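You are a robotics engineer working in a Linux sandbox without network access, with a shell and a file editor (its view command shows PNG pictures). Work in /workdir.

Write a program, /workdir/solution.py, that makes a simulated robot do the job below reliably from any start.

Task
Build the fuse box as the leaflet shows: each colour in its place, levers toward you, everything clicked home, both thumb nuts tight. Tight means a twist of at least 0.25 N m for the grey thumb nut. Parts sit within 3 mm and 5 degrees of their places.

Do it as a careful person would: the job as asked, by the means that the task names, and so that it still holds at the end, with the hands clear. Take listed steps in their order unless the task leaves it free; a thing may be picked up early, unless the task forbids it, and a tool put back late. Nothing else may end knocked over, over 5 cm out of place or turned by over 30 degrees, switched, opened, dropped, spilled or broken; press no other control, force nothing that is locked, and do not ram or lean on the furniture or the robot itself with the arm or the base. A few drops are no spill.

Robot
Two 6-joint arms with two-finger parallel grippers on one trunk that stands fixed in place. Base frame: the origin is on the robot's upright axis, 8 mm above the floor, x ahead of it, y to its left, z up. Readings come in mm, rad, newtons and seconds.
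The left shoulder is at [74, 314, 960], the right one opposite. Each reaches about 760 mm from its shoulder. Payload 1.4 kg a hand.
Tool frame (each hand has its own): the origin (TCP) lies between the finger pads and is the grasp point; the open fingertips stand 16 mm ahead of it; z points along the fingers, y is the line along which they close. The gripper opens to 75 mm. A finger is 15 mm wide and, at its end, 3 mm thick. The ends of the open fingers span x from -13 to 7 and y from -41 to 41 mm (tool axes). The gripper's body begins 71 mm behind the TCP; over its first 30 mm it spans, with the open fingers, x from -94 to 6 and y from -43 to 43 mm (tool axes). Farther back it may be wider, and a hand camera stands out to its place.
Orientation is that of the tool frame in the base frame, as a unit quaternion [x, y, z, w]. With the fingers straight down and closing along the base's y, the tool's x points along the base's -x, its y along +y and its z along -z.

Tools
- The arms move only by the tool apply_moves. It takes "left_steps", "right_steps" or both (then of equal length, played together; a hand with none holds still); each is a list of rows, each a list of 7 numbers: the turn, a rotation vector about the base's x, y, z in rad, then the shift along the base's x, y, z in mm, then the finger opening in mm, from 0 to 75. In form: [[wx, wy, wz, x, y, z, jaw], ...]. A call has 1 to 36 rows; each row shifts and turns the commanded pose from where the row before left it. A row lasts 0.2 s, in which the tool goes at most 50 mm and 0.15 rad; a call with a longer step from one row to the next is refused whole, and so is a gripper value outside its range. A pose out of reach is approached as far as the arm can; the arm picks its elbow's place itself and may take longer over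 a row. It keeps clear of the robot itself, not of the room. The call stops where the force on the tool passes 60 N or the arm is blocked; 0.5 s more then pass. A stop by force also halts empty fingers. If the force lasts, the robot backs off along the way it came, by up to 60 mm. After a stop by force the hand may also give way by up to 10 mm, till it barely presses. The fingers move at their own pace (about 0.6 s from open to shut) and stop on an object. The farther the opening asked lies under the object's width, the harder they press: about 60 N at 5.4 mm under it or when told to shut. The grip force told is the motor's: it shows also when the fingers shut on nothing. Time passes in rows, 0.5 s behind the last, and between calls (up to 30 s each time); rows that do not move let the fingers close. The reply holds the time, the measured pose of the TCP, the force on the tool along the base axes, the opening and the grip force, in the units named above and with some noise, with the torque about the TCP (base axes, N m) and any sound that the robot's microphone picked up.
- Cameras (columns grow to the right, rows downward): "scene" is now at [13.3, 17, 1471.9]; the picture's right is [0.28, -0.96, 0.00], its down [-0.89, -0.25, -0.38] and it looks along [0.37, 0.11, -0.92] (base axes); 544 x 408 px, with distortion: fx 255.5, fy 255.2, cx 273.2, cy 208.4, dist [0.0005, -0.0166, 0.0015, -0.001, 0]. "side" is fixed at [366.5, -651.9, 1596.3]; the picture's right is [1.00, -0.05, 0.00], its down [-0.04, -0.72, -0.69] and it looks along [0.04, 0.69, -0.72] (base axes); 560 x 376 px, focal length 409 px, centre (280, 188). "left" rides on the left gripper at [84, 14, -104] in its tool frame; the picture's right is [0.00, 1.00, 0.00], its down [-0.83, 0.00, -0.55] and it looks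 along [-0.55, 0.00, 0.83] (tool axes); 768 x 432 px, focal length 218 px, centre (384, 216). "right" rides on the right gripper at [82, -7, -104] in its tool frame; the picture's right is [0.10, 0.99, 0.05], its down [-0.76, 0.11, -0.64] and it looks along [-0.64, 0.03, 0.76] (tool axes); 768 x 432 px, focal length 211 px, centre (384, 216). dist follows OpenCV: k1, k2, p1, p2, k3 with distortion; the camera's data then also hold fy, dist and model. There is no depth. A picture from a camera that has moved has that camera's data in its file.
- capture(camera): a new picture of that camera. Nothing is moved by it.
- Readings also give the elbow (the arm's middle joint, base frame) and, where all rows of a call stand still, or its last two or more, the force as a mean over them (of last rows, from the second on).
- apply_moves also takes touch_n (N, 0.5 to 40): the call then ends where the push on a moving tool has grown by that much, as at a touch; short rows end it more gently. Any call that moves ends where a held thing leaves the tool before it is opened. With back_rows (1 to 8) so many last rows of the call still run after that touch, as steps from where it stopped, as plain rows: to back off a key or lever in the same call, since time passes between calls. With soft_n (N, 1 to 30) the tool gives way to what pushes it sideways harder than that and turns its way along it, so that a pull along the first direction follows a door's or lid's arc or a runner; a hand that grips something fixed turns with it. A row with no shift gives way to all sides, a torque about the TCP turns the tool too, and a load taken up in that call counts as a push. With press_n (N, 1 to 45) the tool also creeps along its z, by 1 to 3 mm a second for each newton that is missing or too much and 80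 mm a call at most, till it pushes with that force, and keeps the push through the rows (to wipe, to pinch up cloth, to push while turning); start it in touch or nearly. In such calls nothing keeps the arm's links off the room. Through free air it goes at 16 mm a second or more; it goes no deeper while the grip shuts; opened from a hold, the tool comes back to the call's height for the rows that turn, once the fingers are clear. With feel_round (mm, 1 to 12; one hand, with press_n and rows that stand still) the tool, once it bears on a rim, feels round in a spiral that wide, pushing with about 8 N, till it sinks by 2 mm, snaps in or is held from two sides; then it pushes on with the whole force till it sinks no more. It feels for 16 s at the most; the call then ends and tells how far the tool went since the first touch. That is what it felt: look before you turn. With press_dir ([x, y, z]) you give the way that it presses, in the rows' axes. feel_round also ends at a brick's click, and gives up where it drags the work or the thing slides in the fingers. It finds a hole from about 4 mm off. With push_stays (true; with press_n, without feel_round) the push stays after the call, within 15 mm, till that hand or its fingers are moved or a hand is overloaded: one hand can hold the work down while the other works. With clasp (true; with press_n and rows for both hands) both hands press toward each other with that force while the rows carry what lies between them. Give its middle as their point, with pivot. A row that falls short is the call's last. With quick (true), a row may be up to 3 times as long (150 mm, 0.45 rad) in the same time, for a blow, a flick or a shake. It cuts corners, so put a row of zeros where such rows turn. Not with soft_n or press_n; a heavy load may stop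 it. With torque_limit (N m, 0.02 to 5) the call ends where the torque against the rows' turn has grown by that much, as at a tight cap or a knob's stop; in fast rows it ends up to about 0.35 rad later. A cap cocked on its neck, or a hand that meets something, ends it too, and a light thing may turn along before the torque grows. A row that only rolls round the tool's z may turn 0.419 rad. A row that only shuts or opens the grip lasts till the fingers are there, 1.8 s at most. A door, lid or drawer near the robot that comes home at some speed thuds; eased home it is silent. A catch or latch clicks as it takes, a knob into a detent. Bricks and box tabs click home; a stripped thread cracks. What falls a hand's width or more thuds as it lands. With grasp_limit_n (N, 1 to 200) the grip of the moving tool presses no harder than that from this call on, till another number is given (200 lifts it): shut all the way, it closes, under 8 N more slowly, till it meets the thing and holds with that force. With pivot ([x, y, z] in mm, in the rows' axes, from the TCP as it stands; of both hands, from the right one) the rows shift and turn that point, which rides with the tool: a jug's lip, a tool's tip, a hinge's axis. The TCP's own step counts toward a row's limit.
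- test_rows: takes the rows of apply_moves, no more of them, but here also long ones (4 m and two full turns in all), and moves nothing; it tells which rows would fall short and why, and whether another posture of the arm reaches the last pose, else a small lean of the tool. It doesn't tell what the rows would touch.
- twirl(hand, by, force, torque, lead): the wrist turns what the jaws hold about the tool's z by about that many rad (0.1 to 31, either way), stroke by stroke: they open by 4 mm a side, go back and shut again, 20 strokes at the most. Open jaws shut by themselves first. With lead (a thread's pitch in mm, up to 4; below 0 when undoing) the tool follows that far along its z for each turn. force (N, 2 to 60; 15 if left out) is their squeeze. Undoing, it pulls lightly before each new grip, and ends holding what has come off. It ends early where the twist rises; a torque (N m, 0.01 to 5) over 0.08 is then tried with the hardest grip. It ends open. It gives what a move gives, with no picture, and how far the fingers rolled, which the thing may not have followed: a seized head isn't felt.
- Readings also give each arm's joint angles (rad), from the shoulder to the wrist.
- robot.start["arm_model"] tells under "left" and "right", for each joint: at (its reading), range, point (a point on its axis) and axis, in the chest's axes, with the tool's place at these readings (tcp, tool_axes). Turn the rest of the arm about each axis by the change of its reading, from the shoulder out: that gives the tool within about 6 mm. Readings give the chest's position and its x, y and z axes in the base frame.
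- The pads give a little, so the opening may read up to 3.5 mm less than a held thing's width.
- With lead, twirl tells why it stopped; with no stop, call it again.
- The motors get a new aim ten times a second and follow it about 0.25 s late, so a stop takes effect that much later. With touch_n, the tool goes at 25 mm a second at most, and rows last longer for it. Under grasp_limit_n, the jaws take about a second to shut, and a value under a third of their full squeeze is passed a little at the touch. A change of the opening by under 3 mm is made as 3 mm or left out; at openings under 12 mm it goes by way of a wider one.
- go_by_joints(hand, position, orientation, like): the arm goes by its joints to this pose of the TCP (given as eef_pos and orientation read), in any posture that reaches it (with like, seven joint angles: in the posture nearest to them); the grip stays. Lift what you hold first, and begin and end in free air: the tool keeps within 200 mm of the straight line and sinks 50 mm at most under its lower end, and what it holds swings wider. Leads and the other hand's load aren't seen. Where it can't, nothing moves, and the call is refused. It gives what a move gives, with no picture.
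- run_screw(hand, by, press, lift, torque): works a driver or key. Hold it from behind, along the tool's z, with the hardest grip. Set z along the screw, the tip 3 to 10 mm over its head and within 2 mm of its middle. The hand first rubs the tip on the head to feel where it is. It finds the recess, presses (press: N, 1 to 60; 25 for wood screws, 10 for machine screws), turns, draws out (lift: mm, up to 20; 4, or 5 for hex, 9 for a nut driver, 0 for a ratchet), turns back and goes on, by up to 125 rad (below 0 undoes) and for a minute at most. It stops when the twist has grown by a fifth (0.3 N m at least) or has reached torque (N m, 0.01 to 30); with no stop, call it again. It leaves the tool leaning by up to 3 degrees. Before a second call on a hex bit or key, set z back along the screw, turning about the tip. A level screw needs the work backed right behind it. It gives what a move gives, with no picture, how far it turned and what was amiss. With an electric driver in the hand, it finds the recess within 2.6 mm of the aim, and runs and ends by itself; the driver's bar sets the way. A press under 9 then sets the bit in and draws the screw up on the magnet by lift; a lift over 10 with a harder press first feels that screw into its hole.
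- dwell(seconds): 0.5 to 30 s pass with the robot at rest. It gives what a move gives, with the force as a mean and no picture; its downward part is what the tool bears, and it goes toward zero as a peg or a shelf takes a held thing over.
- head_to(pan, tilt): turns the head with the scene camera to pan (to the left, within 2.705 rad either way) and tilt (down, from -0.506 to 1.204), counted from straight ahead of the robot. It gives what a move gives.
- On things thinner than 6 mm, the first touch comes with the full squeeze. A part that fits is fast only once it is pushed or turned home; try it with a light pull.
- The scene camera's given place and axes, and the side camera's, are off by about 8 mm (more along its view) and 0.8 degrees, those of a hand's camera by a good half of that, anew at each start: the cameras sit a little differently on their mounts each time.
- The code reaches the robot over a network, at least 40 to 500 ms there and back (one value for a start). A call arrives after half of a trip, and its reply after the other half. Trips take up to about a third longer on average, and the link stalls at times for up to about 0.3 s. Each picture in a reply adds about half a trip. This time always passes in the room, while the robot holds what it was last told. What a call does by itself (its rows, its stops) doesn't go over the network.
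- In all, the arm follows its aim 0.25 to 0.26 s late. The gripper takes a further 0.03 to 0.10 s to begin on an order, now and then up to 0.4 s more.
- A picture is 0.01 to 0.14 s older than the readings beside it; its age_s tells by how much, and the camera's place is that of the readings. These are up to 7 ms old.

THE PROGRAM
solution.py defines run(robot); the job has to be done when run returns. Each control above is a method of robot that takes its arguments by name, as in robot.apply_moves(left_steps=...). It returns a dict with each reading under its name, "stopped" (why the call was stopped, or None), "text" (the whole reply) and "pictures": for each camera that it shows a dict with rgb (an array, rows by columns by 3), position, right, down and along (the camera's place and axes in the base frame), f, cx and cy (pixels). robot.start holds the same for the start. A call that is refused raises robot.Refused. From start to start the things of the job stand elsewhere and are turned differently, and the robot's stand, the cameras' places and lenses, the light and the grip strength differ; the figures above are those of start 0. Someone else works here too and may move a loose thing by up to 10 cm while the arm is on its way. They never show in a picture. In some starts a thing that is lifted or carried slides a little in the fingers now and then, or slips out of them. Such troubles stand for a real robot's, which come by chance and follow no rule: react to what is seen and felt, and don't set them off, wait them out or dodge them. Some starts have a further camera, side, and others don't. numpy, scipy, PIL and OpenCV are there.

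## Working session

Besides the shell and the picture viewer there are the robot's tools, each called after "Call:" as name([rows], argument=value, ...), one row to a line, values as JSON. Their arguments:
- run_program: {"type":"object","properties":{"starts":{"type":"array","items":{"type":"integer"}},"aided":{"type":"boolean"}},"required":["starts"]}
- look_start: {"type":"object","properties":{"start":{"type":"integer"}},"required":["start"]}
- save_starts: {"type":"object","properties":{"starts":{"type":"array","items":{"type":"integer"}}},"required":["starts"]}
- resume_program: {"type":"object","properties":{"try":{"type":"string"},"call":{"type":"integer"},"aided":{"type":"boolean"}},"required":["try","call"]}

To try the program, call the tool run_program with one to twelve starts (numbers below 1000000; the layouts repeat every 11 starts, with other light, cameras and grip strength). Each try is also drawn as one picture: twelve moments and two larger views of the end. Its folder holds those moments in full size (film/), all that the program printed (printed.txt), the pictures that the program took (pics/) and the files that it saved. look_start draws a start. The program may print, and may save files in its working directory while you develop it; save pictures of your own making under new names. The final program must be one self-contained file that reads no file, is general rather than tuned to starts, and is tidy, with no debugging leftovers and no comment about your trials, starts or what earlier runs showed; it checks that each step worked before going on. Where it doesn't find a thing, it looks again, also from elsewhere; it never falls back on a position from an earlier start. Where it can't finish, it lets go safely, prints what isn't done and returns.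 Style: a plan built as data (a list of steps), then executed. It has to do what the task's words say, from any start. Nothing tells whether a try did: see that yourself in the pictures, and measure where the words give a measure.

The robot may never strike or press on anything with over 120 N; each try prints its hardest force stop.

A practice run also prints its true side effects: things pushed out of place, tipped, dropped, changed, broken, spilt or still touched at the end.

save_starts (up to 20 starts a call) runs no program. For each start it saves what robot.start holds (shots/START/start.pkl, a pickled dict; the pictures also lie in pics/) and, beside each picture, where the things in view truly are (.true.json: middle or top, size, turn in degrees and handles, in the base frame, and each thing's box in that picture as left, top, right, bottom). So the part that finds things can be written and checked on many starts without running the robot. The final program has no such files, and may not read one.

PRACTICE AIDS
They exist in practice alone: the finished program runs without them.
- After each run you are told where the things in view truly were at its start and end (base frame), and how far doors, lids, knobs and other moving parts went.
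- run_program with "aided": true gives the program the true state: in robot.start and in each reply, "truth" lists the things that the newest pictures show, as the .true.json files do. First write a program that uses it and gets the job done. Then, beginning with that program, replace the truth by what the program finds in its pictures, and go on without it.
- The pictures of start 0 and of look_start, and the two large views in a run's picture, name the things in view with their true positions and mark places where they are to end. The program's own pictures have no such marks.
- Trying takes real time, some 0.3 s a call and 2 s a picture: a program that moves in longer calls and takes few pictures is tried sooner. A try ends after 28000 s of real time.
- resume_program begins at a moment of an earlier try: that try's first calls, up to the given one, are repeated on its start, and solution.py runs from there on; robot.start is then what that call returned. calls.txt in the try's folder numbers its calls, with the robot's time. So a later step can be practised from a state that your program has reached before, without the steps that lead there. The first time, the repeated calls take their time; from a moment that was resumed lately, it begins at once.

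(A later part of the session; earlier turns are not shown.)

```bash
cd /workdir && cat src/h_plan.py
```

```text
# --------------------------------------------------------------------------------------------
# Free space, grasps and routes
# --------------------------------------------------------------------------------------------

def skin(solids, spacing):
    """Points all over the faces of some solids."""
    points = []
    for low, high, _ in solids:
        sides = [(low[i - 1], low[i], high[i], high[i - 1]) for i in range(len(low))]
        for a, b, c, d in sides + [ring[::len(ring) // 4] for ring in (low, high)]:
            u, v = (np.linspace(0, 1, int(np.linalg.norm(ends, axis=1).max() / spacing) + 2)
                    for ends in ([b - a, c - d], [d - a, c - b]))
            u, v = u[:, None, None], v[:, None]
            points.append(((a + u * (b - a)) * (1 - v) + (d + u * (c - d)) * v).reshape(-1, 3))
    return np.unique(np.vstack(points).round(1), axis=0).astype(np.float32)


@cache
def hand_points():
    """Groups of points on a shut hand: where, how they move with the opening, and which margins they want."""
    body = palm_model(0)[2:] + [block((68, 97), 24, (-122, -88), 'hand'), drum(-44, 0, 42, (-205, -130), 'hand', 8)]
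    groups = [(skin(fingers_model(0, [0]), 3), 0.5, (0, 1, 2)), (skin(fingers_model(0, [1]), 5), 0.5, (0, 1, 2)),
              (skin(fingers_model(0, [2, 3]), 10), 0.5, (2, 3, 3)), (skin(body, 16), 0, (3, 4, 4))]
    return [(points.T, np.sign(points[:, 1]) * np.float32(rate), margins) for points, rate, margins in groups]


class Relief:
    """The heights of some items over a grid of 1 mm, grown by each of several margins (aside, up)."""
    MARGINS = ((1, 0), (2, 0), (4, 0), (8, 8), (16, 16))

    def __init__(self, items, frame):
        self.into = inv(frame)
        corners = np.vstack([apply(self.into @ T, shape.corners) for shape, T in items])
        self.into = shift(*(20 - np.floor(corners.min(0)[:2])), 0) @ self.into
        heights = np.full((np.ptp(corners, axis=0)[:2] + 42).astype(int), -1e4, np.float32)
        for shape, T in items:
            corners, planes = apply(self.into @ T, shape.corners), shape.planes @ inv(self.into @ T)
            for s in range(len(shape.solids)):
                self._raise(heights, corners[slice(*shape.first_corner[s:s + 2])],
                            planes[slice(*shape.first_face[s:s + 2])])
        self.grown = [cv2.dilate(heights, np.ones((2 * aside + 1,) * 2, np.uint8)) + up for aside, up in self.MARGINS]

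    @staticmethod
    def _raise(heights, corners, planes):
        (x0, y0, _), (x1, y1, _) = corners.min(0).astype(int), corners.max(0).astype(int) + 2
        x, y = np.ogrid[x0:x1, y0:y1]
        outline = cv2.convexHull(corners[:, :2].astype(np.float32))[:, 0]
        top = np.full((x1 - x0, y1 - y0), corners[:, 2].max(), np.float32)
        for a, b, c, d in planes[planes[:, 2] > 0.2]:
            np.minimum(top, -a / c * x - (b * y + d) / c, out=top)
        for (ax, ay), (bx, by) in zip(outline, np.roll(outline, -1, 0)):
            top[(bx - ax) * (y - ay) < (by - ay) * (x - ax)] = -1e4
        np.maximum(heights[x0:x1, y0:y1], top, out=heights[x0:x1, y0:y1])

    def _over(self, points, margins):
        """For each margin, the heights over it of points given by pose, axis and point."""
        rows, columns = self.grown[0].shape
        x, y = (np.clip(points[:, k] + 0.5, 0, top - 1).astype(np.int32) for k, top in enumerate((rows, columns)))
        cell = x * columns + y
        return [points[:, 2] - self.grown[m].take(cell) for m in margins]

    def over(self, poses, points, margin):
        M = self.into @ poses
        return self._over(M[:, :3, :3] @ points.T + M[:, :3, 3:], [margin])[0]

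    def cost(self, poses, openings, least=0):
        """How tight it is for a hand at each pose: zero if it is well clear, infinite if it would touch."""
        M, openings = (self.into @ poses)[:, :3].astype(np.float32), np.broadcast_to(np.float32(openings), len(poses))
        cost = np.zeros(len(poses))
        for points, rate, margins in hand_points():
            left = np.flatnonzero(np.isfinite(cost))
            places = M[left, :, :3] @ points + M[left, :, 3:] + (M[left, :, 1] * openings[left, None])[..., None] * rate
            touch, tight, near = (h.min(1) for h in self._over(places, [max(m, least) for m in margins]))
            cost[left] += np.where(touch < 0, np.inf, 1.5 * (tight < 0) + 0.7 * (near < 0))
        return cost


TIP = 14.8
PAD = np.array([[-5.9, TIP], [5.8, TIP], [7.6, 1.8], [-17.5, 1.8]])     # its outline in the tool's x and z
PAD_MIDDLE = np.array([-1.5, 0, 8.5])


class Grasps:
    """The ways to hold a kind of part: tool poses in its frame, with widths, openings and costs."""

    def __init__(self, kind, scale):
        self.shape = Shape(kind.solids, scale)
        found = [grasp for patch in kind.patches for grasp in self._on_patch(patch, scale)]
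        self.poses, self.widths, self.slants, self.costs = map(np.array, zip(*found))
        self.openings = np.maximum(self.widths + 9, 15)
        self.points = self.poses[:, :3] @ [*PAD_MIDDLE, 1]
        self.costs += kind.heft * np.linalg.norm(self.points - self.shape.middle, axis=1)

    @staticmethod
    def _on_patch(patch, scale):
        ranges = np.array([span(patch.x), span(patch.y), span(patch.z)]) * scale
        axis = 'xyz'.index(patch.axis)
        plane, width = [(axis + 1) % 3, (axis + 2) % 3], np.ptp(ranges[axis])
        pad = np.mgrid[-17:8, -0.5:TIP:1].reshape(2, -1).T
        pad = pad[(pad[:, 0] > 0.9 * pad[:, 1] - 19.1) & (pad[:, 0] < 7.9 - 0.14 * pad[:, 1])]
        sizes = np.ptp(ranges[plane], axis=1)
        enough = min(70, 0.25 * sizes.prod(), 5 * sizes.min())
        for angle, sign in itertools.product(np.arange(24) * 15 * DEG, (-1, 1)):
            y, z = sign * np.eye(3)[axis], [np.cos(angle), np.sin(angle)] @ np.eye(3)[plane]
            R = np.c_[np.cross(y, z), y, z]
            choices = []
            for k in plane:
                size, ahead = np.ptp(ranges[k]), np.sign(z[k])
                count = 1 if size < 36 else 3 if size < 90 else 7
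                spots = ranges[k].mean() + (np.arange(count) - count // 2) * (size - 16) / max(count - 1, 1)
                choices.append(list(spots - R[k] @ PAD_MIDDLE))
                if size < 36 and abs(z[k]) > 0.2:
                    lead = (ahead * PAD @ R[k, ::2]).max()
                    depths = [size - 0.7, size - 2.5] if size < 15 else [7, 11, 15]
                    choices[-1] += [ranges[k].mean() + ahead * (depth - size / 2 - lead) for depth in depths]
            for place in itertools.product(*choices):
                on = pad @ R[plane][:, ::2].T + place
                on = on[((on > ranges[plane, 0]) & (on < ranges[plane, 1])).all(1)]
                if len(on) >= enough:
                    G = pose(R, ranges.mean(1))
                    G[plane, 3] = place
                    yield G, width, patch.slant, patch.cost + 150 / len(on)

    @cache
    def _open(self, up):
        R = pose(Rotation.align_vectors([UP], [up])[0].as_matrix())
        return np.isfinite(Relief([(self.shape, R)], np.eye(4)).cost(R @ self.poses, self.openings))

    def open_at(self, T):
        """Which grasps can be reached from above, as far as the part itself goes, when it has this pose."""
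        k = np.argmax(abs(T[2, :3]))
        return self._open(tuple(np.eye(3)[k] * np.sign(T[2, k]))) & (self.poses[:, :3, 2] @ T[2, :3] < -0.2)


@cache
def grasps_of(kind, scale):
    return Grasps(KINDS[kind], scale)


def raised(T, height):
    return shift(0, 0, height) @ T


def reach_cost(hand, poses):
    q, margin = hand.reach(poses)
    return np.where((margin > 3) & (np.sin(q[..., 4]) > 0.3), 10 / np.maximum(margin, 3), np.inf)


BALLS = np.array([[-2, 0, 5, 16], [-12, 0, -18, 26], [-25, 0, -45, 40], [-43, 0, -80, 66], [-44, 0, -160, 55],
                  [82, 0, -104, 32]], float)     # centres and radii of balls that hold a hand


def hands_gap(first, second):
    """About the least distance between two hands, for each pair of their poses."""
    a, b = ((T[:, :3, :3] @ BALLS[:, :3].T + T[:, :3, 3:]).transpose(2, 0, 1) for T in (first, second))
    return np.min([cdist(a[i], b[j]) - BALLS[i, 3] - BALLS[j, 3] for i, j in np.ndindex(len(a), len(b))], axis=0)


@dataclass
class Leg:
    """One action on a part's way: 'pick', 'lay', 'pass' or 'fit'."""
    action: str
    pose: np.ndarray = None     # of the part
    hand: Hand = None           # the hand that takes it
    grasp: int = None
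    slant: float = 0.0
    cost: float = 0.0


class Route:
    """Finds the next leg for a part.  A hold is a hand and a grasp; costs are arrays over all holds."""
    LAY, PASS = 6.0, 14.0

    def __init__(self, world, part, goals, shunned):
        self.world, self.part, self.goals, self.kind = world, part, goals, KINDS[part.kind]
        self.grasps, self.hands = grasps_of(part.kind, world.scale), list(world.hands.values())
        self.relief, self.poses = world.relief([part]), self.grasps.poses.copy()
        self.taking = self.grasps.costs + np.zeros((2, 1))
        for hand, grasp in shunned:
            self.taking[self.hands.index(hand)] += 4 * np.exp(-self.unlike(self.poses[grasp]) / 15)
        self.held = None
        if part.parent in self.hands:
            self.held = self.hands.index(part.parent), np.argmin(self.unlike(inv(part.rel)))
            self.poses[self.held[1]] = inv(part.rel)

    def unlike(self, G):
        return np.linalg.norm((self.poses - G)[:, :3] * [30, 30, 30, 1], axis=(1, 2))

    def at(self, T, relief, tools=None):
        """The cost of each hold when the part has this pose."""
        cost, some = np.full((2, len(self.poses)), np.inf), self.grasps.open_at(T)
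        tools = T @ self.poses if tools is None else tools
        if self.held:
            own = tools[self.held[1]]
            some[self.held[1]] = own[2, 2] < -0.1 and abs(own[2, 1]) < 0.45
        some = np.flatnonzero(some)
        for i, hand in enumerate(self.hands):
            cost[i, some] = np.maximum(reach_cost(hand, tools[some]), reach_cost(hand, raised(tools[some], 35)))
        if relief:
            some = np.flatnonzero(np.isfinite(cost).any(0))
            cost[:, some] += np.maximum(relief.cost(tools[some], self.grasps.openings[some]),
                                        relief.cost(tools[some], self.grasps.widths[some]))
        return cost + 1.5 * (1 + tools[:, 2, 2])

    def pick_ups(self):
        """The ways to take the part from where it lies: its pose (or a twin), a slant, and the costs."""
        ways = []
        for twin, slant in itertools.product(self.kind.twins, (0, -10, 10, -20, 20)):
            if abs(slant) <= self.grasps.slants.max():
                T = self.part.pose @ twin
                tools = off_ground(self.world, slanted(T, self.poses, slant), self.grasps.openings)
                cost = self.at(T, self.relief, tools) + np.where(abs(slant) <= self.grasps.slants, slant ** 2 / 40, np.inf)
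                ways.append((T, slant, cost))
        return ways

    def lay_bys(self):
        """Poses on free level ground where the part could be laid to be taken anew, with rough costs."""
        shape, board = self.part.shape, self.world.board.pose
        spots = np.mgrid[250:520:20, -460:461:20, 0:1].reshape(3, -1).T.astype(float)
        spots[:, 2] = self.world.ground(spots)[0]
        ring = skin([drum(0, 0, min(shape.radius, 60) + 45, (22, 23), 'hand', 8)], 25)
        poses = np.tile(np.eye(4), (len(spots), 1, 1))
        poses[:, :3, 3] = spots
        crowded, found = 90 * (self.relief.over(poses, ring + 8 * UP, 4).min(1) < 0), []
        for rest in self.kind.lays or self.kind.rests:
            rest = rest @ shift(-shape.middle)
            x, y, z = apply(rest, shape.corners).max(0)
            foot, rest = skin([block(x, y, (0, 0), 'hand')], 12), raised(rest, z)
            floor = Relief([(Shape([block(30, 30, (-1, 0), 'wood')], 9), np.eye(4))], np.eye(4))
            low = floor.cost(rest @ self.poses, self.grasps.openings)
            for heading in range(0, 360, 30):
                poses[:, :3, :3] = (board @ turn('z', heading))[:3, :3]
                level = self.relief.over(poses, foot, 3).min(1) > -9
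                borne = self.relief.over(poses, foot * 0.9, 0).max(1) < 1
                for anchor in ([350, 0], [360, 220], [360, -220]):
                    cost = np.where(level & borne, np.linalg.norm(spots[:, :2] - anchor, axis=1) + crowded, np.inf)
                    if np.isfinite(cost.min()):
                        T = poses[np.argmin(cost)] @ rest
                        found.append((T, self.at(T, None) + low))
        return found

    def passes(self, givers, value):
        """For the holds in `givers`: the cost onward if the other hand takes the part in the air, and how."""
        air = np.tile(shift(400, 0, self.world.board.pose[2, 3] + 190), (500, 1, 1))
        air[:, :3, :3] = Rotation.random(len(air), random_state=0).as_matrix()
        air = air @ shift(-self.part.shape.middle)
        cost, legs = np.full(value.shape, np.inf), {}
        for i, j in ((0, 1), (1, 0)):
            onward = value[j] + self.taking[j]
            gives, takes = np.flatnonzero(givers[i]), np.argsort(onward)[:min(300, np.isfinite(onward).sum())]
            if not len(gives) or not len(takes):
                continue
            ease = []
            for hand, some in ((self.hands[i], gives), (self.hands[j], takes)):
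                tools = air[:, None] @ self.poses[some]
                inward = -np.sign(ROOT[hand.side][1]) * tools[..., 1, 2]
                ease.append((reach_cost(hand, tools) < 0.4) & (tools[..., 2, 2] < -0.15) & (inward > 0.1))
            common, room = ease[0].T.astype(np.float32) @ ease[1], hands_gap(self.poses[gives], self.poses[takes])
            total = np.where((common > 0) & (room > 3), onward[takes] + 15 / np.maximum(room, 3) + 2 / (common + 1), np.inf)
            for a, b in enumerate(total.argmin(1)):
                cost[i, gives[a]] = total[a, b] + self.PASS
                legs[i, gives[a]] = Leg('pass', air[np.argmax(ease[0][:, a] & ease[1][:, b])], self.hands[j], takes[b])
        return cost, legs

    def next_leg(self):
        pick_ups = [] if self.held else self.pick_ups()
        start = np.min([cost + self.taking for *_, cost in pick_ups] + [self.taking + np.inf], axis=0)
        if self.held:
            start[self.held] = 0
        off_middle = np.linalg.norm((self.grasps.points - self.part.shape.middle)[:, :2], axis=1)
        ends = np.array([self.at(T, self.relief) for T in self.goals])
        ends += 0.03 * (off_middle - off_middle.min()) + 2 * (1 + self.poses[:, 2, 2])
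        value = ends.min(0)
        stages = [(value, lambda hold: Leg('fit', self.goals[ends[:, hold[0], hold[1]].argmin()]))]
        if (start + value).min() > start.min() + value.min() + self.LAY or not np.isfinite((start + value).min()):
            stages += self.detours(start, value)
        value, leg_for = min(stages, key=lambda stage: (start + stage[0]).min())
        hold = np.unravel_index(np.argmin(start + value), value.shape)
        if not np.isfinite(start[hold] + value[hold]):
            return None
        if self.held:
            leg = leg_for(hold)
        else:
            T, slant, _ = min(pick_ups, key=lambda way: way[2][hold])
            leg = Leg('pick', T, self.hands[hold[0]], hold[1], slant)
        leg.cost = start[hold] + value[hold]
        return leg

    def detours(self, start, direct):
        """The costs onward with ever more changes of hold, each with a function that tells the first of them."""
        poses, costs = map(np.array, zip(*self.lay_bys()))
        checked, stages = set(), []

        def lay(value):
            while True:
                onward = (costs + value + self.taking).min((1, 2)) + self.LAY
                total = costs + onward[:, None, None]
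                best = np.argmin((total + start).min((1, 2)))
                if best in checked:
                    stages.append((total.min(0), lambda hold: Leg('lay', poses[total[:, hold[0], hold[1]].argmin()])))
                    return np.minimum(value, total.min(0))
                checked.add(best)
                costs[best] = self.at(poses[best], self.relief)

        once = lay(direct)
        value = lay(once)
        if (start + value).min() > start.min() + direct.min() + self.PASS + self.LAY:
            givers = np.isfinite(start) | np.isfinite(costs).any(0) & (self.taking < self.taking.min() + 5)
            cost, legs = self.passes(givers & (once > direct.min() + self.PASS), once)
            stages.append((cost, lambda hold: legs[hold]))
            lay(lay(np.minimum(value, cost)))
        return stages


def slanted(T, grasps, slant):
    """Tool poses for grasps on a part at T, swung about a line through the pads along the part's length."""
    tools, R = T @ grasps, spin(T[:3, 0] * slant * DEG)
    pads = tools[..., :3, :] @ [*PAD_MIDDLE, 1]
    tools[..., :3, :3] = R @ tools[..., :3, :3]
    tools[..., :3, 3] = pads - tools[..., :3, :3] @ PAD_MIDDLE
    return tools


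def off_ground(world, tools, openings):
    """The tool poses, raised a little where the fingertips would scrape."""
    tools, cant = tools.copy(), abs(tools[:, 2, 1])
    tips = tools[:, 2, 3] + (tools[:, 2, :3:2] @ PAD.T).min(1) - cant * (openings / 2 + 3.4)
    tools[:, 2, 3] += np.clip(world.ground(tools[:, :3] @ [0, 0, TIP, 1])[0] + 0.2 - tips, 0, 1.5 + 12 * cant)
    return tools
```

```bash
cd /workdir && cat src/i_move.py
```

```text
# --------------------------------------------------------------------------------------------
# Moving and looking
# --------------------------------------------------------------------------------------------

TOUCH = 5.5     # N; an upward force over this is more than the joints' friction


class Setback(Exception):
    """An action did not work out; the step looks again and tries anew."""


def facing(side, point):
    """The tool at a point, fingers down, camera toward the arm's root."""
    x, y, _ = np.asarray(point) - ROOT[side]
    return shift(point) @ turn('z', np.arctan2(y, x) / DEG) @ turn('y', 180)


def between(A, B, mm, degrees=6.0):
    """Poses on the straight way from A to B, at most so far apart."""
    distance, angle = apart(A, B)
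    count = int(max(distance / mm, angle / degrees)) + 1
    return [nudge(A, gap(A, B) * (k + 1) / count) for k in range(count)]


def swing(side, a, b, mm=42.0, degrees=7.8):
    """Poses on the way from one set of joint angles to another, at most so far apart."""
    poses = linkage(side, np.linspace(a, b, 21))[0]
    distance, angle = np.max([apart(A, B) for A, B in zip(poses, poses[1:])], axis=0) * 20
    return list(linkage(side, np.linspace(a, b, int(max(distance / mm, angle / degrees)) + 2)[1:])[0])


class Crew:
    """The robot's two hands at work in the world."""

    def __init__(self, robot):
        self.robot, self.world = robot, World(robot.start)
        self.hands = list(self.world.hands.values())
        self.snaps = 0

    def other(self, hand):
        return self.hands[hand is self.hands[0]]

    def play(self, hand, aims, rest=1, **options):
        """Leads the hand through these aims, which are poses as the arm reads them.  Returns the last reply."""
        aims = [hand.aim, *aims]
        aims += aims[-1:] * rest
        rows = [[*np.roll(gap(A, B), 3).tolist(), float(hand.jaw)] for A, B in zip(aims, aims[1:])]
        for first in range(0, len(rows), 36):
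            reply = self.robot.apply_moves(**{hand.side + '_steps': rows[first:first + 36]}, **options)
            hand.aim = aims[min(first + 36, len(rows))]
            self.snaps += any(word in reply['text'].partition('heard')[2] for word in ('snap', 'click'))
            for each in self.hands:
                each.read(reply)
            if reply['stopped'] or 'out of reach' in reply['text']:
                hand.aim = reading_pose(reply, hand.side)
                if not options:
                    raise Setback(f"the {hand.side} arm stopped: {reply['stopped'] or 'out of reach'}")
                break
        return reply

    def open(self, hand, width):
        hand.jaw = min(width, 75.0)
        self.play(hand, [], rest=2)

    def aim_for(self, hand, T):
        """The aim that brings the tool truly to a pose, or as near to it as the arm reaches."""
        for _ in range(40):
            q, margin = hand.reach(T)
            if margin > 1:
                return linkage(hand.side, q)[0]
            if (q > LOWEST + 0.01).all() and (q < HIGHEST - 0.01).all():
                T = shift(-3 * unit((apply(T, WRIST) - ROOT[hand.side]) * [1, 1, 0])) @ T
            else:
                q = np.clip(q, LOWEST + 0.02, HIGHEST - 0.02)
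                T = linkage(hand.side, q + hand.arm.bends(q))[0] @ hand.rel
        raise Setback('a pose is out of reach')

    def aimed_pose(self, hand):
        """Where the tool would truly be if it were at its aim."""
        q = joints(hand.side, hand.aim)[0]
        return linkage(hand.side, q + hand.arm.bends(q))[0] @ hand.rel

    def straight(self, hand, A, B, pace):
        aims = [self.aim_for(hand, T) for T in [A] + between(A, B, pace)]
        return [T for a, b in zip(aims, aims[1:]) for T in between(a, b, 40)]

    def line(self, hand, T, pace=20.0, **options):
        return self.play(hand, self.straight(hand, self.aimed_pose(hand), T, pace), **options)

    def step(self, hand, vector, pace=20.0, **options):
        return self.line(hand, shift(vector) @ self.aimed_pose(hand), pace, **options)

    def settle(self, hand, T, tolerance, points=None, tries=8):
        """Corrects the aim till the points (tool frame) are where this pose has them.  Returns their miss."""
        points = np.array([[0, -15, TIP], [0, 15, TIP]]) if points is None else points
        for attempt in range(tries + 1):
            miss = np.linalg.norm((apply(T, points) - apply(hand.pose, points)) * [1, 1, 0.5], axis=1).max()
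            if miss < tolerance * (1 + 0.05 * attempt) or attempt == tries or hand.force[2] > TOUCH:
                return miss
            self.line(hand, nudge(self.aimed_pose(hand), gap(hand.pose, T) * (0.9 if miss > 2 else 0.65)))

    def room_between(self, hand, poses):
        """About the least distance from the other arm, for each of these poses of a hand."""
        other = self.other(hand)
        shares = np.linspace(0, 1, 5)[:, None]

        def forearm(each, tools):
            points = linkage(each.side, joints(each.side, tools)[0])[1]
            return np.concatenate([points[:, 2:3] * shares + points[:, 3:4] * (1 - shares),
                                   (tools[:, :3] @ [-30, 0, -70, 1])[:, None]], 1)

        arms = np.linalg.norm(forearm(hand, poses)[:, :, None] - forearm(other, other.pose[None])[0], axis=-1)
        return np.minimum(hands_gap(poses, other.pose[None])[:, 0], arms.reshape(len(poses), -1)[:, :-1].min(1) - 110)

    def free(self, hand, poses, relief):
        """Whether the hand, with what it holds, is well clear of everything at each pose."""
        poses, part = np.array(poses), self.world.held_by(hand)
        clear = np.isfinite(relief.cost(poses, hand.width, 3) + relief.cost(poses, max(hand.jaw, hand.width), 3))
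        if part:
            clear &= relief.over(poses @ part.rel, skin(part.shape.solids, 12), 3).min(1) > 0
        return clear

    def clear_above(self, hand, T, relief):
        """The lowest pose over T at which the hand is well clear."""
        poses = [raised(T, height) for height in range(0, 200, 4)]
        return poses[np.argmax(np.r_[self.free(hand, poses, relief)[:-1], True])]

    def travel(self, hand, T, relief):
        """Takes the hand to a pose that is well clear, over whatever is in the way."""
        start = self.aimed_pose(hand)
        lifted = self.clear_above(hand, start, relief)
        for extra in (None, 0, 25, 50, 80, 120, 170):
            level = -np.inf if extra is None else max(lifted[2, 3], T[2, 3]) + extra
            A, B = (raised(end, max(level - end[2, 3], 0)) for end in (lifted, T))
            up, down = self.straight(hand, start, A, 25), self.straight(hand, B, T, 25)
            a, b = (joints(hand.side, aim)[0] for aim in (up[-1], self.aim_for(hand, B)))
            way = np.array(swing(hand.side, a + hand.arm.bends(a), b + hand.arm.bends(b), 10, 4))
            if self.free(hand, raised(way, 2), relief).all():
                if self.room_between(hand, way).min() < 12:
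                    break
                return self.play(hand, up + swing(hand.side, a, b) + down)
        raise Setback(f'there is no free way for the {hand.side} hand')

    def park(self, hand):
        T = facing(hand.side, [240, 520 * np.sign(ROOT[hand.side][1]), 970])
        if apart(hand.aim, T)[0] > 60:
            self.travel(hand, T, self.world.relief())

    def photo(self, hand):
        view = View(self.robot.capture(camera=hand.side)['pictures'][hand.side])
        view.develop(hand.gain, hand.palette)
        return view

    def look(self, hand, *things):
        """Takes a picture and corrects the estimates by it.  The things named may have slid."""
        view = self.photo(hand)
        self.world.enter(hand, view)
        for thing in things:
            self.world.catch_up(hand, view, thing)
        self.world.observe(hand, view)
        return view

    def vantage(self, hand, target, distance, relief, toward=UP, unlike=()):
        """A tool pose whose camera sees the target from about this distance and direction, and its cost."""
        turns = np.array([turn('x', side) @ turn('y', -pitch) @ turn('z', roll) for side in (-50, -25, 0, 25, 50)
                          for pitch in range(-15, 61, 15) for roll in range(-105, 106, 30)])
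        rays = unit(np.array([[0, -0.3, 1], [-0.5, -0.25, 1], [0.5, -0.25, 1]]))
        factors = np.repeat([1, 1.25, 1.55, 1.9], len(rays))
        aims = apply(hand.camera.rel, np.tile(rays, (4, 1)) * distance * factors[:, None])
        poses = (facing(hand.side, target) @ turns[:, None] @ np.array([shift(-aim) for aim in aims])).reshape(-1, 4, 4)
        sight = (poses @ hand.camera.rel)[:, :3, 3] - target
        cost = 3 * np.tile(factors, len(turns)) - 4 * unit(sight) @ unit(toward) + reach_cost(hand, poses) * 2
        cost += 0.15 * abs(hand.reach(poses)[0] - hand.arm.q).max(1)
        for view in unlike:
            cost += 2.5 * np.exp(-(np.linalg.norm(unit(sight) - unit(view.pose[:3, 3] - target), axis=1) / 0.5) ** 2)
        some = np.argsort(cost)[:min(600, np.isfinite(cost).sum())]
        line = target + unit(sight[some])[:, None] * np.arange(25, 150, 8)[:, None]
        cost[some] += 4 * (relief.over(np.eye(4)[None], line.reshape(-1, 3), 0).reshape(len(some), -1).min(1) < 0)
        return poses[some], cost[some]

    def look_at(self, hand, target, distance, blind=False, **wishes):
        """Brings the camera before a target.  `blind`: keeps over the height that any part may have."""
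        self.go_before(hand, target, distance, blind, **wishes)
        return self.look(hand)

    def go_before(self, hand, target, distance, blind=False, **wishes):
        world = self.world
        poses, cost = self.vantage(hand, target, distance, world.relief(), **wishes)
        extra = [(Shape([block(600, 330, (0, blind), 'unknown')]), world.board.pose)] if blind else []
        extra += [(part.shape, part.pose) for part in [world.held_by(self.other(hand))] if part]
        relief = world.relief(extra=extra)
        if not world.held_by(hand):
            hand.jaw = 15.0
        cost += relief.cost(poses, 15, 4) + np.where(self.room_between(hand, poses) > 35, 0, np.inf)
        if not np.isfinite(cost.min()):
            raise Setback('there is no place to look from')
        self.travel(hand, poses[np.argmin(cost)], relief)

    def find_kit(self):
        """Finds the box roughly with the head's camera."""
        world = self.world
        for pan in (None, 0, -0.4, 0.4):
            if pan is not None:
                self.robot.head_to(pan=pan, tilt=1.1)
            view = View(self.robot.capture(camera='scene')['pictures']['scene'])
            likeness, T = find_base(view, world.kit_shapes(), shift(480, 0, 748) @ turn('z', -90), 360, range(-40, 41, 4))
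            if likeness > 0.45:
                world.put(world.board, T, None, spread(0, 0))
                world.put(world.base, T, world.board, spread(0, 0))
                return world.doubt()
        raise Setback('the box is not in sight')

    def tour(self, hand):
        """The spots that a hand looks at in a survey, with distances and directions."""
        k = -np.sign(ROOT[hand.side][1])
        spots = [(0, 0, 330, 0.3, -0.6), (0, 0, 280, 0.9, 0), (0, 0, 280, -0.3, -0.6), (70, 190, 250, 0, 0),
                 (230, 130, 260, -0.3, -0.1), (380, 130, 260, 0.5, -0.2), (400, -30, 260, 0.4, -0.2),
                 (300, -40, 250, 0, -0.7), (200, -70, 250, -0.2, 0)]
        board = self.world.board.pose
        return [(apply(board, [k * x, y, 10]), distance, board[:3, :3] @ [k * a, b, 1]) for x, y, distance, a, b in spots]

    def survey(self):
        """Learns the arms' errors, the kit's size and colours, and where the parts lie."""
        world, taken = self.world, []
        for hand in self.hands:
            home = facing(hand.side, [240, 520 * np.sign(ROOT[hand.side][1]), 970])
            self.play(hand, swing(hand.side, joints(hand.side, hand.aim)[0], joints(hand.side, home)[0]))
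        self.find_kit()
        for hand in self.hands:
            for number, (target, distance, toward) in enumerate(self.tour(hand)):
                self.go_before(hand, target, distance, 95 if number else 130, toward=toward)
                view = self.photo(hand)
                world.enter(hand, view)
                if number == 0 or number < 3 and not world.base.seen:
                    world.assume(hand, world.base, find_base(view, world.kit_shapes(), world.base.pose, 90, range(-9, 10, 3))[1])
                world.observe(hand, view)
                taken.append((hand, hand.width, view))
            self.park(hand)
            hand.gain, hand.palette = learn_colours([view for each, _, view in taken if each is hand], world.items())
        world.doubt()
        for hand, width, view in taken:
            parked = hand.arm.q
            view.develop(hand.gain, hand.palette)
            hand.open_to(width)
            world.enter(hand, view)
            world.observe(hand, view)
            hand.arm.read(parked)
        world.fix_scale()
        search = Search([view for *_, view in taken], world)
        search.explain(world.items()[:-1])
        T, support = search.settle(Shape(leaflet_model(208, 'white')), world.scenery()[-1][1], (12, 12, 8, 5, 3))
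        if support > 0.15:
            world.leaflet_rel = inv(world.board.pose) @ T
        self.spot(search, world.parts)

    def spot(self, search, parts):
        """Finds these parts in the search's views.  Devices that lie on their side are told apart last."""
        world = self.world
        for lying in (False, True):
            for part in parts:
                kind = KINDS[part.kind]
                if part.rel is not None or lying and part.kind not in ROW:
                    continue
                search.explain(world.items())
                rests = kind.rests[:1] if part.kind in ROW and not lying else kind.rests
                merit, T = search.best(part.shape, rests, kind.paints + ('white',) * lying)
                if merit > 0.45:
                    world.put(part, T, world.board, spread(1.0, 40 / part.shape.radius))
```

```bash
cd /workdir && cat src/j_work.py src/k_job.py
```

```text
# --------------------------------------------------------------------------------------------
# Handling parts
# --------------------------------------------------------------------------------------------

class Fitter(Crew):
    def __init__(self, robot):
        super().__init__(robot)
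        self.fitted = {}

    def seat(self, step):
        return self.world.base.pose @ shift(np.array(step.place) * self.world.scale)

    def nearest_hand(self, point):
        free = [hand for hand in self.hands if not self.world.held_by(hand)]
        return min(free, key=lambda hand: np.linalg.norm(point - ROOT[hand.side]))

    def lose(self, part):
        part.last_place = part.centre
        self.world.put(part, None, None, None)

    def seek(self, parts):
        """Looks for lost parts: where they were last, then all over the table."""
        world, views = self.world, []
        rounds = [[(self.nearest_hand(p), np.r_[p[:2], world.ground(p)[0]], distance, UP) for distance in (240, 280, 280, 320)]
                  for p in (part.last_place for part in parts) if p is not None]
        rounds += [[(hand, *spot) for spot in self.tour(hand)] for hand in self.hands]
        for spots in rounds:
            for hand, target, distance, toward in spots:
                self.park(self.other(hand))
                views.append(self.look_at(hand, target, distance, 95, toward=toward, unlike=views))
            self.spot(Search(views, world), parts)
            if all(part.rel is not None for part in parts):
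                return

    def take(self, hand, part, G, width):
        """Shuts the fingers on a part and makes it the hand's.  The pads centre it and square it up."""
        world = self.world
        self.open(hand, 0)
        if not width - 4.5 < hand.width < width + 5 or hand.width < 0.8:
            missed = f'the fingers shut to {hand.width:.1f} mm, not {width:.1f} mm'
            self.open(hand, width + 9)
            raise Setback(missed)
        off = gap(shift(PAD_MIDDLE), inv(hand.pose) @ part.pose @ G @ shift(PAD_MIDDLE)) * [1, 0, 1, 0, 1, 0]
        pads = hand.pose @ shift(PAD_MIDDLE)
        world.put(part, pads @ twist(off) @ shift(-PAD_MIDDLE) @ inv(G), hand, IN_HAND, pads)

    def pick(self, part, leg):
        world, hand, grasps = self.world, leg.hand, grasps_of(part.kind, self.world.scale)
        G, width = grasps.poses[leg.grasp], grasps.widths[leg.grasp]
        self.park(self.other(hand))
        world.put(part, leg.pose, part.parent, spread(1.5, 60 / part.shape.radius, 0.4))
        relief, hand.jaw = world.relief(), grasps.openings[leg.grasp]

        def tool():
            return off_ground(world, slanted(part.pose, G[None], leg.slant), hand.jaw)[0]

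        hand.open_to(hand.jaw)
        height = self.clear_above(hand, raised(tool(), 16), relief)[2, 3] - tool()[2, 3]
        self.travel(hand, raised(tool(), height), relief)
        self.look(hand, part)
        if not part.seen:
            self.lose(part)
            raise Setback(f'the {part.kind} is not where it was')
        self.settle(hand, raised(tool(), height - 6), 1.0)
        self.look(hand)
        self.settle(hand, raised(tool(), height - 6), 1.0)
        self.step(hand, (6 - height) * UP, 8)
        self.look(hand)
        if self.settle(hand, tool(), 0.8, tries=3) > 2.5:
            raise Setback(f'the fingers do not get round the {part.kind}')
        self.take(hand, part, G, width)
        self.step(hand, 3 * UP, 3)
        self.line(hand, self.clear_above(hand, self.aimed_pose(hand), world.relief()), 12)
        self.check_hold(hand, part)

    def check_hold(self, hand, part, *things):
        """Sees how the part sits in the fingers."""
        world = self.world
        if hand.width < 0.8:
            self.lose(part)
            raise Setback(f'the {part.kind} has slipped out')
        world.loosen(part, IN_HAND * 0.5, hand.pose @ shift(PAD_MIDDLE))
        self.look(hand, part, *things)

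    def let_go(self, hand, part, parent):
        self.open(hand, max(hand.width + 9, 15))
        self.world.put(part, part.pose, parent, spread(1.0, 50 / part.shape.radius))
        self.line(hand, self.clear_above(hand, raised(self.aimed_pose(hand), 15), self.world.relief()), 10)
        self.look(hand, self.world.base, part)

    def lay(self, part, leg):
        world, hand, relief = self.world, part.parent, self.world.relief()
        self.park(self.other(hand))
        self.travel(hand, self.clear_above(hand, leg.pose @ inv(part.rel), relief), relief)
        self.check_hold(hand, part)
        self.settle(hand, raised(leg.pose @ inv(part.rel), 4), 1.5, apply(part.rel, part.shape.corners))
        self.step(hand, (leg.pose[2, 3] - part.pose[2, 3] - 0.5) * UP, 2)
        self.let_go(hand, part, world.board)

    def hand_over(self, part, leg):
        world, giver, taker, grasps = self.world, part.parent, leg.hand, grasps_of(part.kind, self.world.scale)
        G, relief = grasps.poses[leg.grasp], world.relief()
        self.travel(giver, leg.pose @ inv(part.rel), relief)
        self.check_hold(giver, part)
        taker.jaw = grasps.openings[leg.grasp] + 4
        self.travel(taker, part.pose @ G @ shift(0, 0, -60), relief)
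        for back, tolerance in ((35, 3), (18, 1.2), (0, 0.8)):
            self.look(taker)
            self.settle(taker, part.pose @ G @ shift(0, 0, -back), tolerance)
        self.look(giver)
        self.look(taker)
        self.settle(taker, part.pose @ G, 0.8)
        self.take(taker, part, G, grasps.widths[leg.grasp])
        self.open(giver, giver.width + 12)
        self.line(giver, self.aimed_pose(giver) @ shift(0, 0, -50), 12)
        self.look(giver)
        self.park(giver)

    def fit(self, part, leg, step):
        world, hand, relief = self.world, part.parent, self.world.relief()
        twin = inv(self.seat(step)) @ raised(leg.pose, -step.release)

        def tool(height, aside=0.0):
            return self.seat(step) @ shift(aside, 0, height) @ twin @ inv(part.rel)

        def align(height, aside, tolerance):
            return self.settle(hand, tool(height, aside), tolerance, apply(part.rel, part.shape.corners))

        self.park(self.other(hand))
        high = self.clear_above(hand, tool(step.entry, step.aside), relief)
        self.travel(hand, high, relief)
        world.loosen(world.base, spread(0.5, 0.2, 0.1))
        self.check_hold(hand, part, world.base)
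        align(high[2, 3] - tool(0)[2, 3], step.aside, 1.5)
        self.step(hand, (tool(step.entry)[2, 3] - hand.pose[2, 3]) * UP, 10)
        for tolerance in (1.0, 0.6):
            self.look(hand)
            align(step.entry, 0, tolerance)
        self.look(hand)
        snaps = self.snaps
        self.step(hand, (tool(step.release)[2, 3] - hand.pose[2, 3]) * UP, 3)
        self.look(hand)
        if not step.release:
            self.press(hand, step.force)
        self.let_go(hand, part, world.base)
        for point in step.pushes:
            if self.snaps == snaps:
                self.push_home(part, step, point)

    def push_home(self, part, step, point):
        """Pushes on a point of a part with shut fingertips."""
        world, relief = self.world, self.world.relief()

        def tip():
            return apply(self.seat(step), np.array(point) * world.scale)

        turns = np.array([turn('x', side) @ turn('y', -pitch) @ turn('z', roll) @ shift(0, 0, -TIP) for side in (-20, 0, 20)
                          for pitch in range(0, 51, 5) for roll in range(-90, 91, 15)])
        ways = []
        for hand in self.hands:
            poses = facing(hand.side, tip()) @ turns
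            above = raised(poses, part.centre[2] - apply(self.seat(step), part.shape.middle)[2] + 5)
            cost = reach_cost(hand, poses) + relief.cost(above, 0) + 8 * (1 + poses[:, 2, 2]) + abs(poses[:, 2, 1])
            ways.append((cost.min(), hand, poses[np.argmin(cost)]))
        _, hand, T = min(ways, key=lambda way: way[0])
        T = shift(-tip()) @ T
        self.park(self.other(hand))
        self.open(hand, 0)
        high = self.clear_above(hand, shift(tip()) @ T, relief)
        height = high[2, 3] - T[2, 3] - tip()[2]
        self.travel(hand, high, relief)
        self.look(hand, world.base)
        self.settle(hand, shift(tip() + (height - 5) * UP) @ T, 1.0, [[0, 0, TIP]])
        self.step(hand, (5 - height) * UP, 4)
        self.look(hand)
        self.press(hand, step.force)
        self.step(hand, 25 * UP)
        world.loosen(part, spread(2, 2))
        self.look(hand, world.base)

    def press(self, hand, force):
        """Pushes down ever harder, till something snaps home or the force is reached, and eases off."""
        snaps = self.snaps
        for _ in range(14):
            if self.snaps > snaps or hand.force[2] > force - 1.5:
                break
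            self.step(hand, -np.clip(0.7 * (force - hand.force[2]), 1, 4) * UP, 2.5, rest=2)
        self.ease(hand)

    def ease(self, hand):
        for _ in range(5):
            if hand.force[2] > 3:
                self.step(hand, 0.55 * hand.force[2] * UP, 6, rest=2)

    def bring(self, step):
        """Takes a part of the step's kind from where it lies to its place."""
        world, shunned = self.world, []
        for _ in range(8):
            loose = [part for part in world.parts if part.kind == step.kind and part not in self.fitted]
            try:
                if all(part.rel is None for part in loose):
                    self.seek(loose)
                held = [part for part in loose if isinstance(part.parent, Hand)]
                goals = [raised(self.seat(step), step.release) @ twin for twin in KINDS[step.kind].twins]
                legs = {part: Route(world, part, goals, shunned).next_leg() for part in held or loose if part.rel is not None}
                part = min((part for part in legs if legs[part]), key=lambda part: legs[part].cost, default=None)
                if part is None:
                    return False
                leg = legs[part]
                if leg.action == 'pick':
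                    shunned.append((leg.hand, leg.grasp))
                    self.pick(part, leg)
                    shunned.pop()
                elif leg.action == 'lay':
                    self.lay(part, leg)
                elif leg.action == 'pass':
                    self.hand_over(part, leg)
                else:
                    self.fit(part, leg, step)
                    self.fitted[part] = step
                    return True
            except Setback as trouble:
                print(f'{step.kind}: {trouble}')
        return False


IN_HAND = np.array([0.8, 0.15, 0.8, 0.7 * DEG, 1.5 * DEG, 0.7 * DEG])


# --------------------------------------------------------------------------------------------
# The job
# --------------------------------------------------------------------------------------------

@dataclass(frozen=True)
class Step:
    kind: str
    place: tuple            # in the box
    entry: float            # the height over its place at which the part is lined up
    aside: float = 0.0      # how far to the right it stays until then, to pass its neighbour
    release: float = 0.0    # the height at which it is let go, if the fingers cannot follow it down
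    force: float = 44.0     # the hardest push, in N
    pushes: tuple = ()      # points on it where fingertips can push it home


PLAN = [
    Step('grommet', (-43.5, 80, 6.1), 18, release=7, pushes=((0, 0, 16.2),)),
    Step('grommet', (43.5, 80, 6.1), 18, release=7, pushes=((0, 0, 16.2),)),
    Step('earth bar', (0, EARTH_Y, 15.8), 12, pushes=((0, 0, 15),)),
    Step('switch', (-4.5 * PITCH, 0, 6.2), 8, 4),
    *[Step(colour, ((slot - 3) * PITCH, 0, 6.2), 22 if colour == 'orange' else 8, 4) for slot, colour in enumerate(ROW)],
    Step('blue busbar', (0, 39.1, 48.8), 10, pushes=((0, 0, 10.5),)),
    Step('brown busbar', (0, -39.1, 48.8), 10, pushes=((0, 0, 10.5),)),
    Step('cover', (0, 0, 22.3), 19, force=10, pushes=((0, -28, 42.9), (0, 30, 42.9))),
    Step('strip', (0, -46.6, 65.2), 5, pushes=((0, -3, 9.8),)),
    Step('nut', (-STUD_X, STUD_Y, 65.2), 15, force=6),
    Step('nut', (STUD_X, STUD_Y, 65.2), 15, force=6),
]


def run(robot):
    fitter = Fitter(robot)
    fitter.survey()
    for step in PLAN:
        fitter.bring(step)
```

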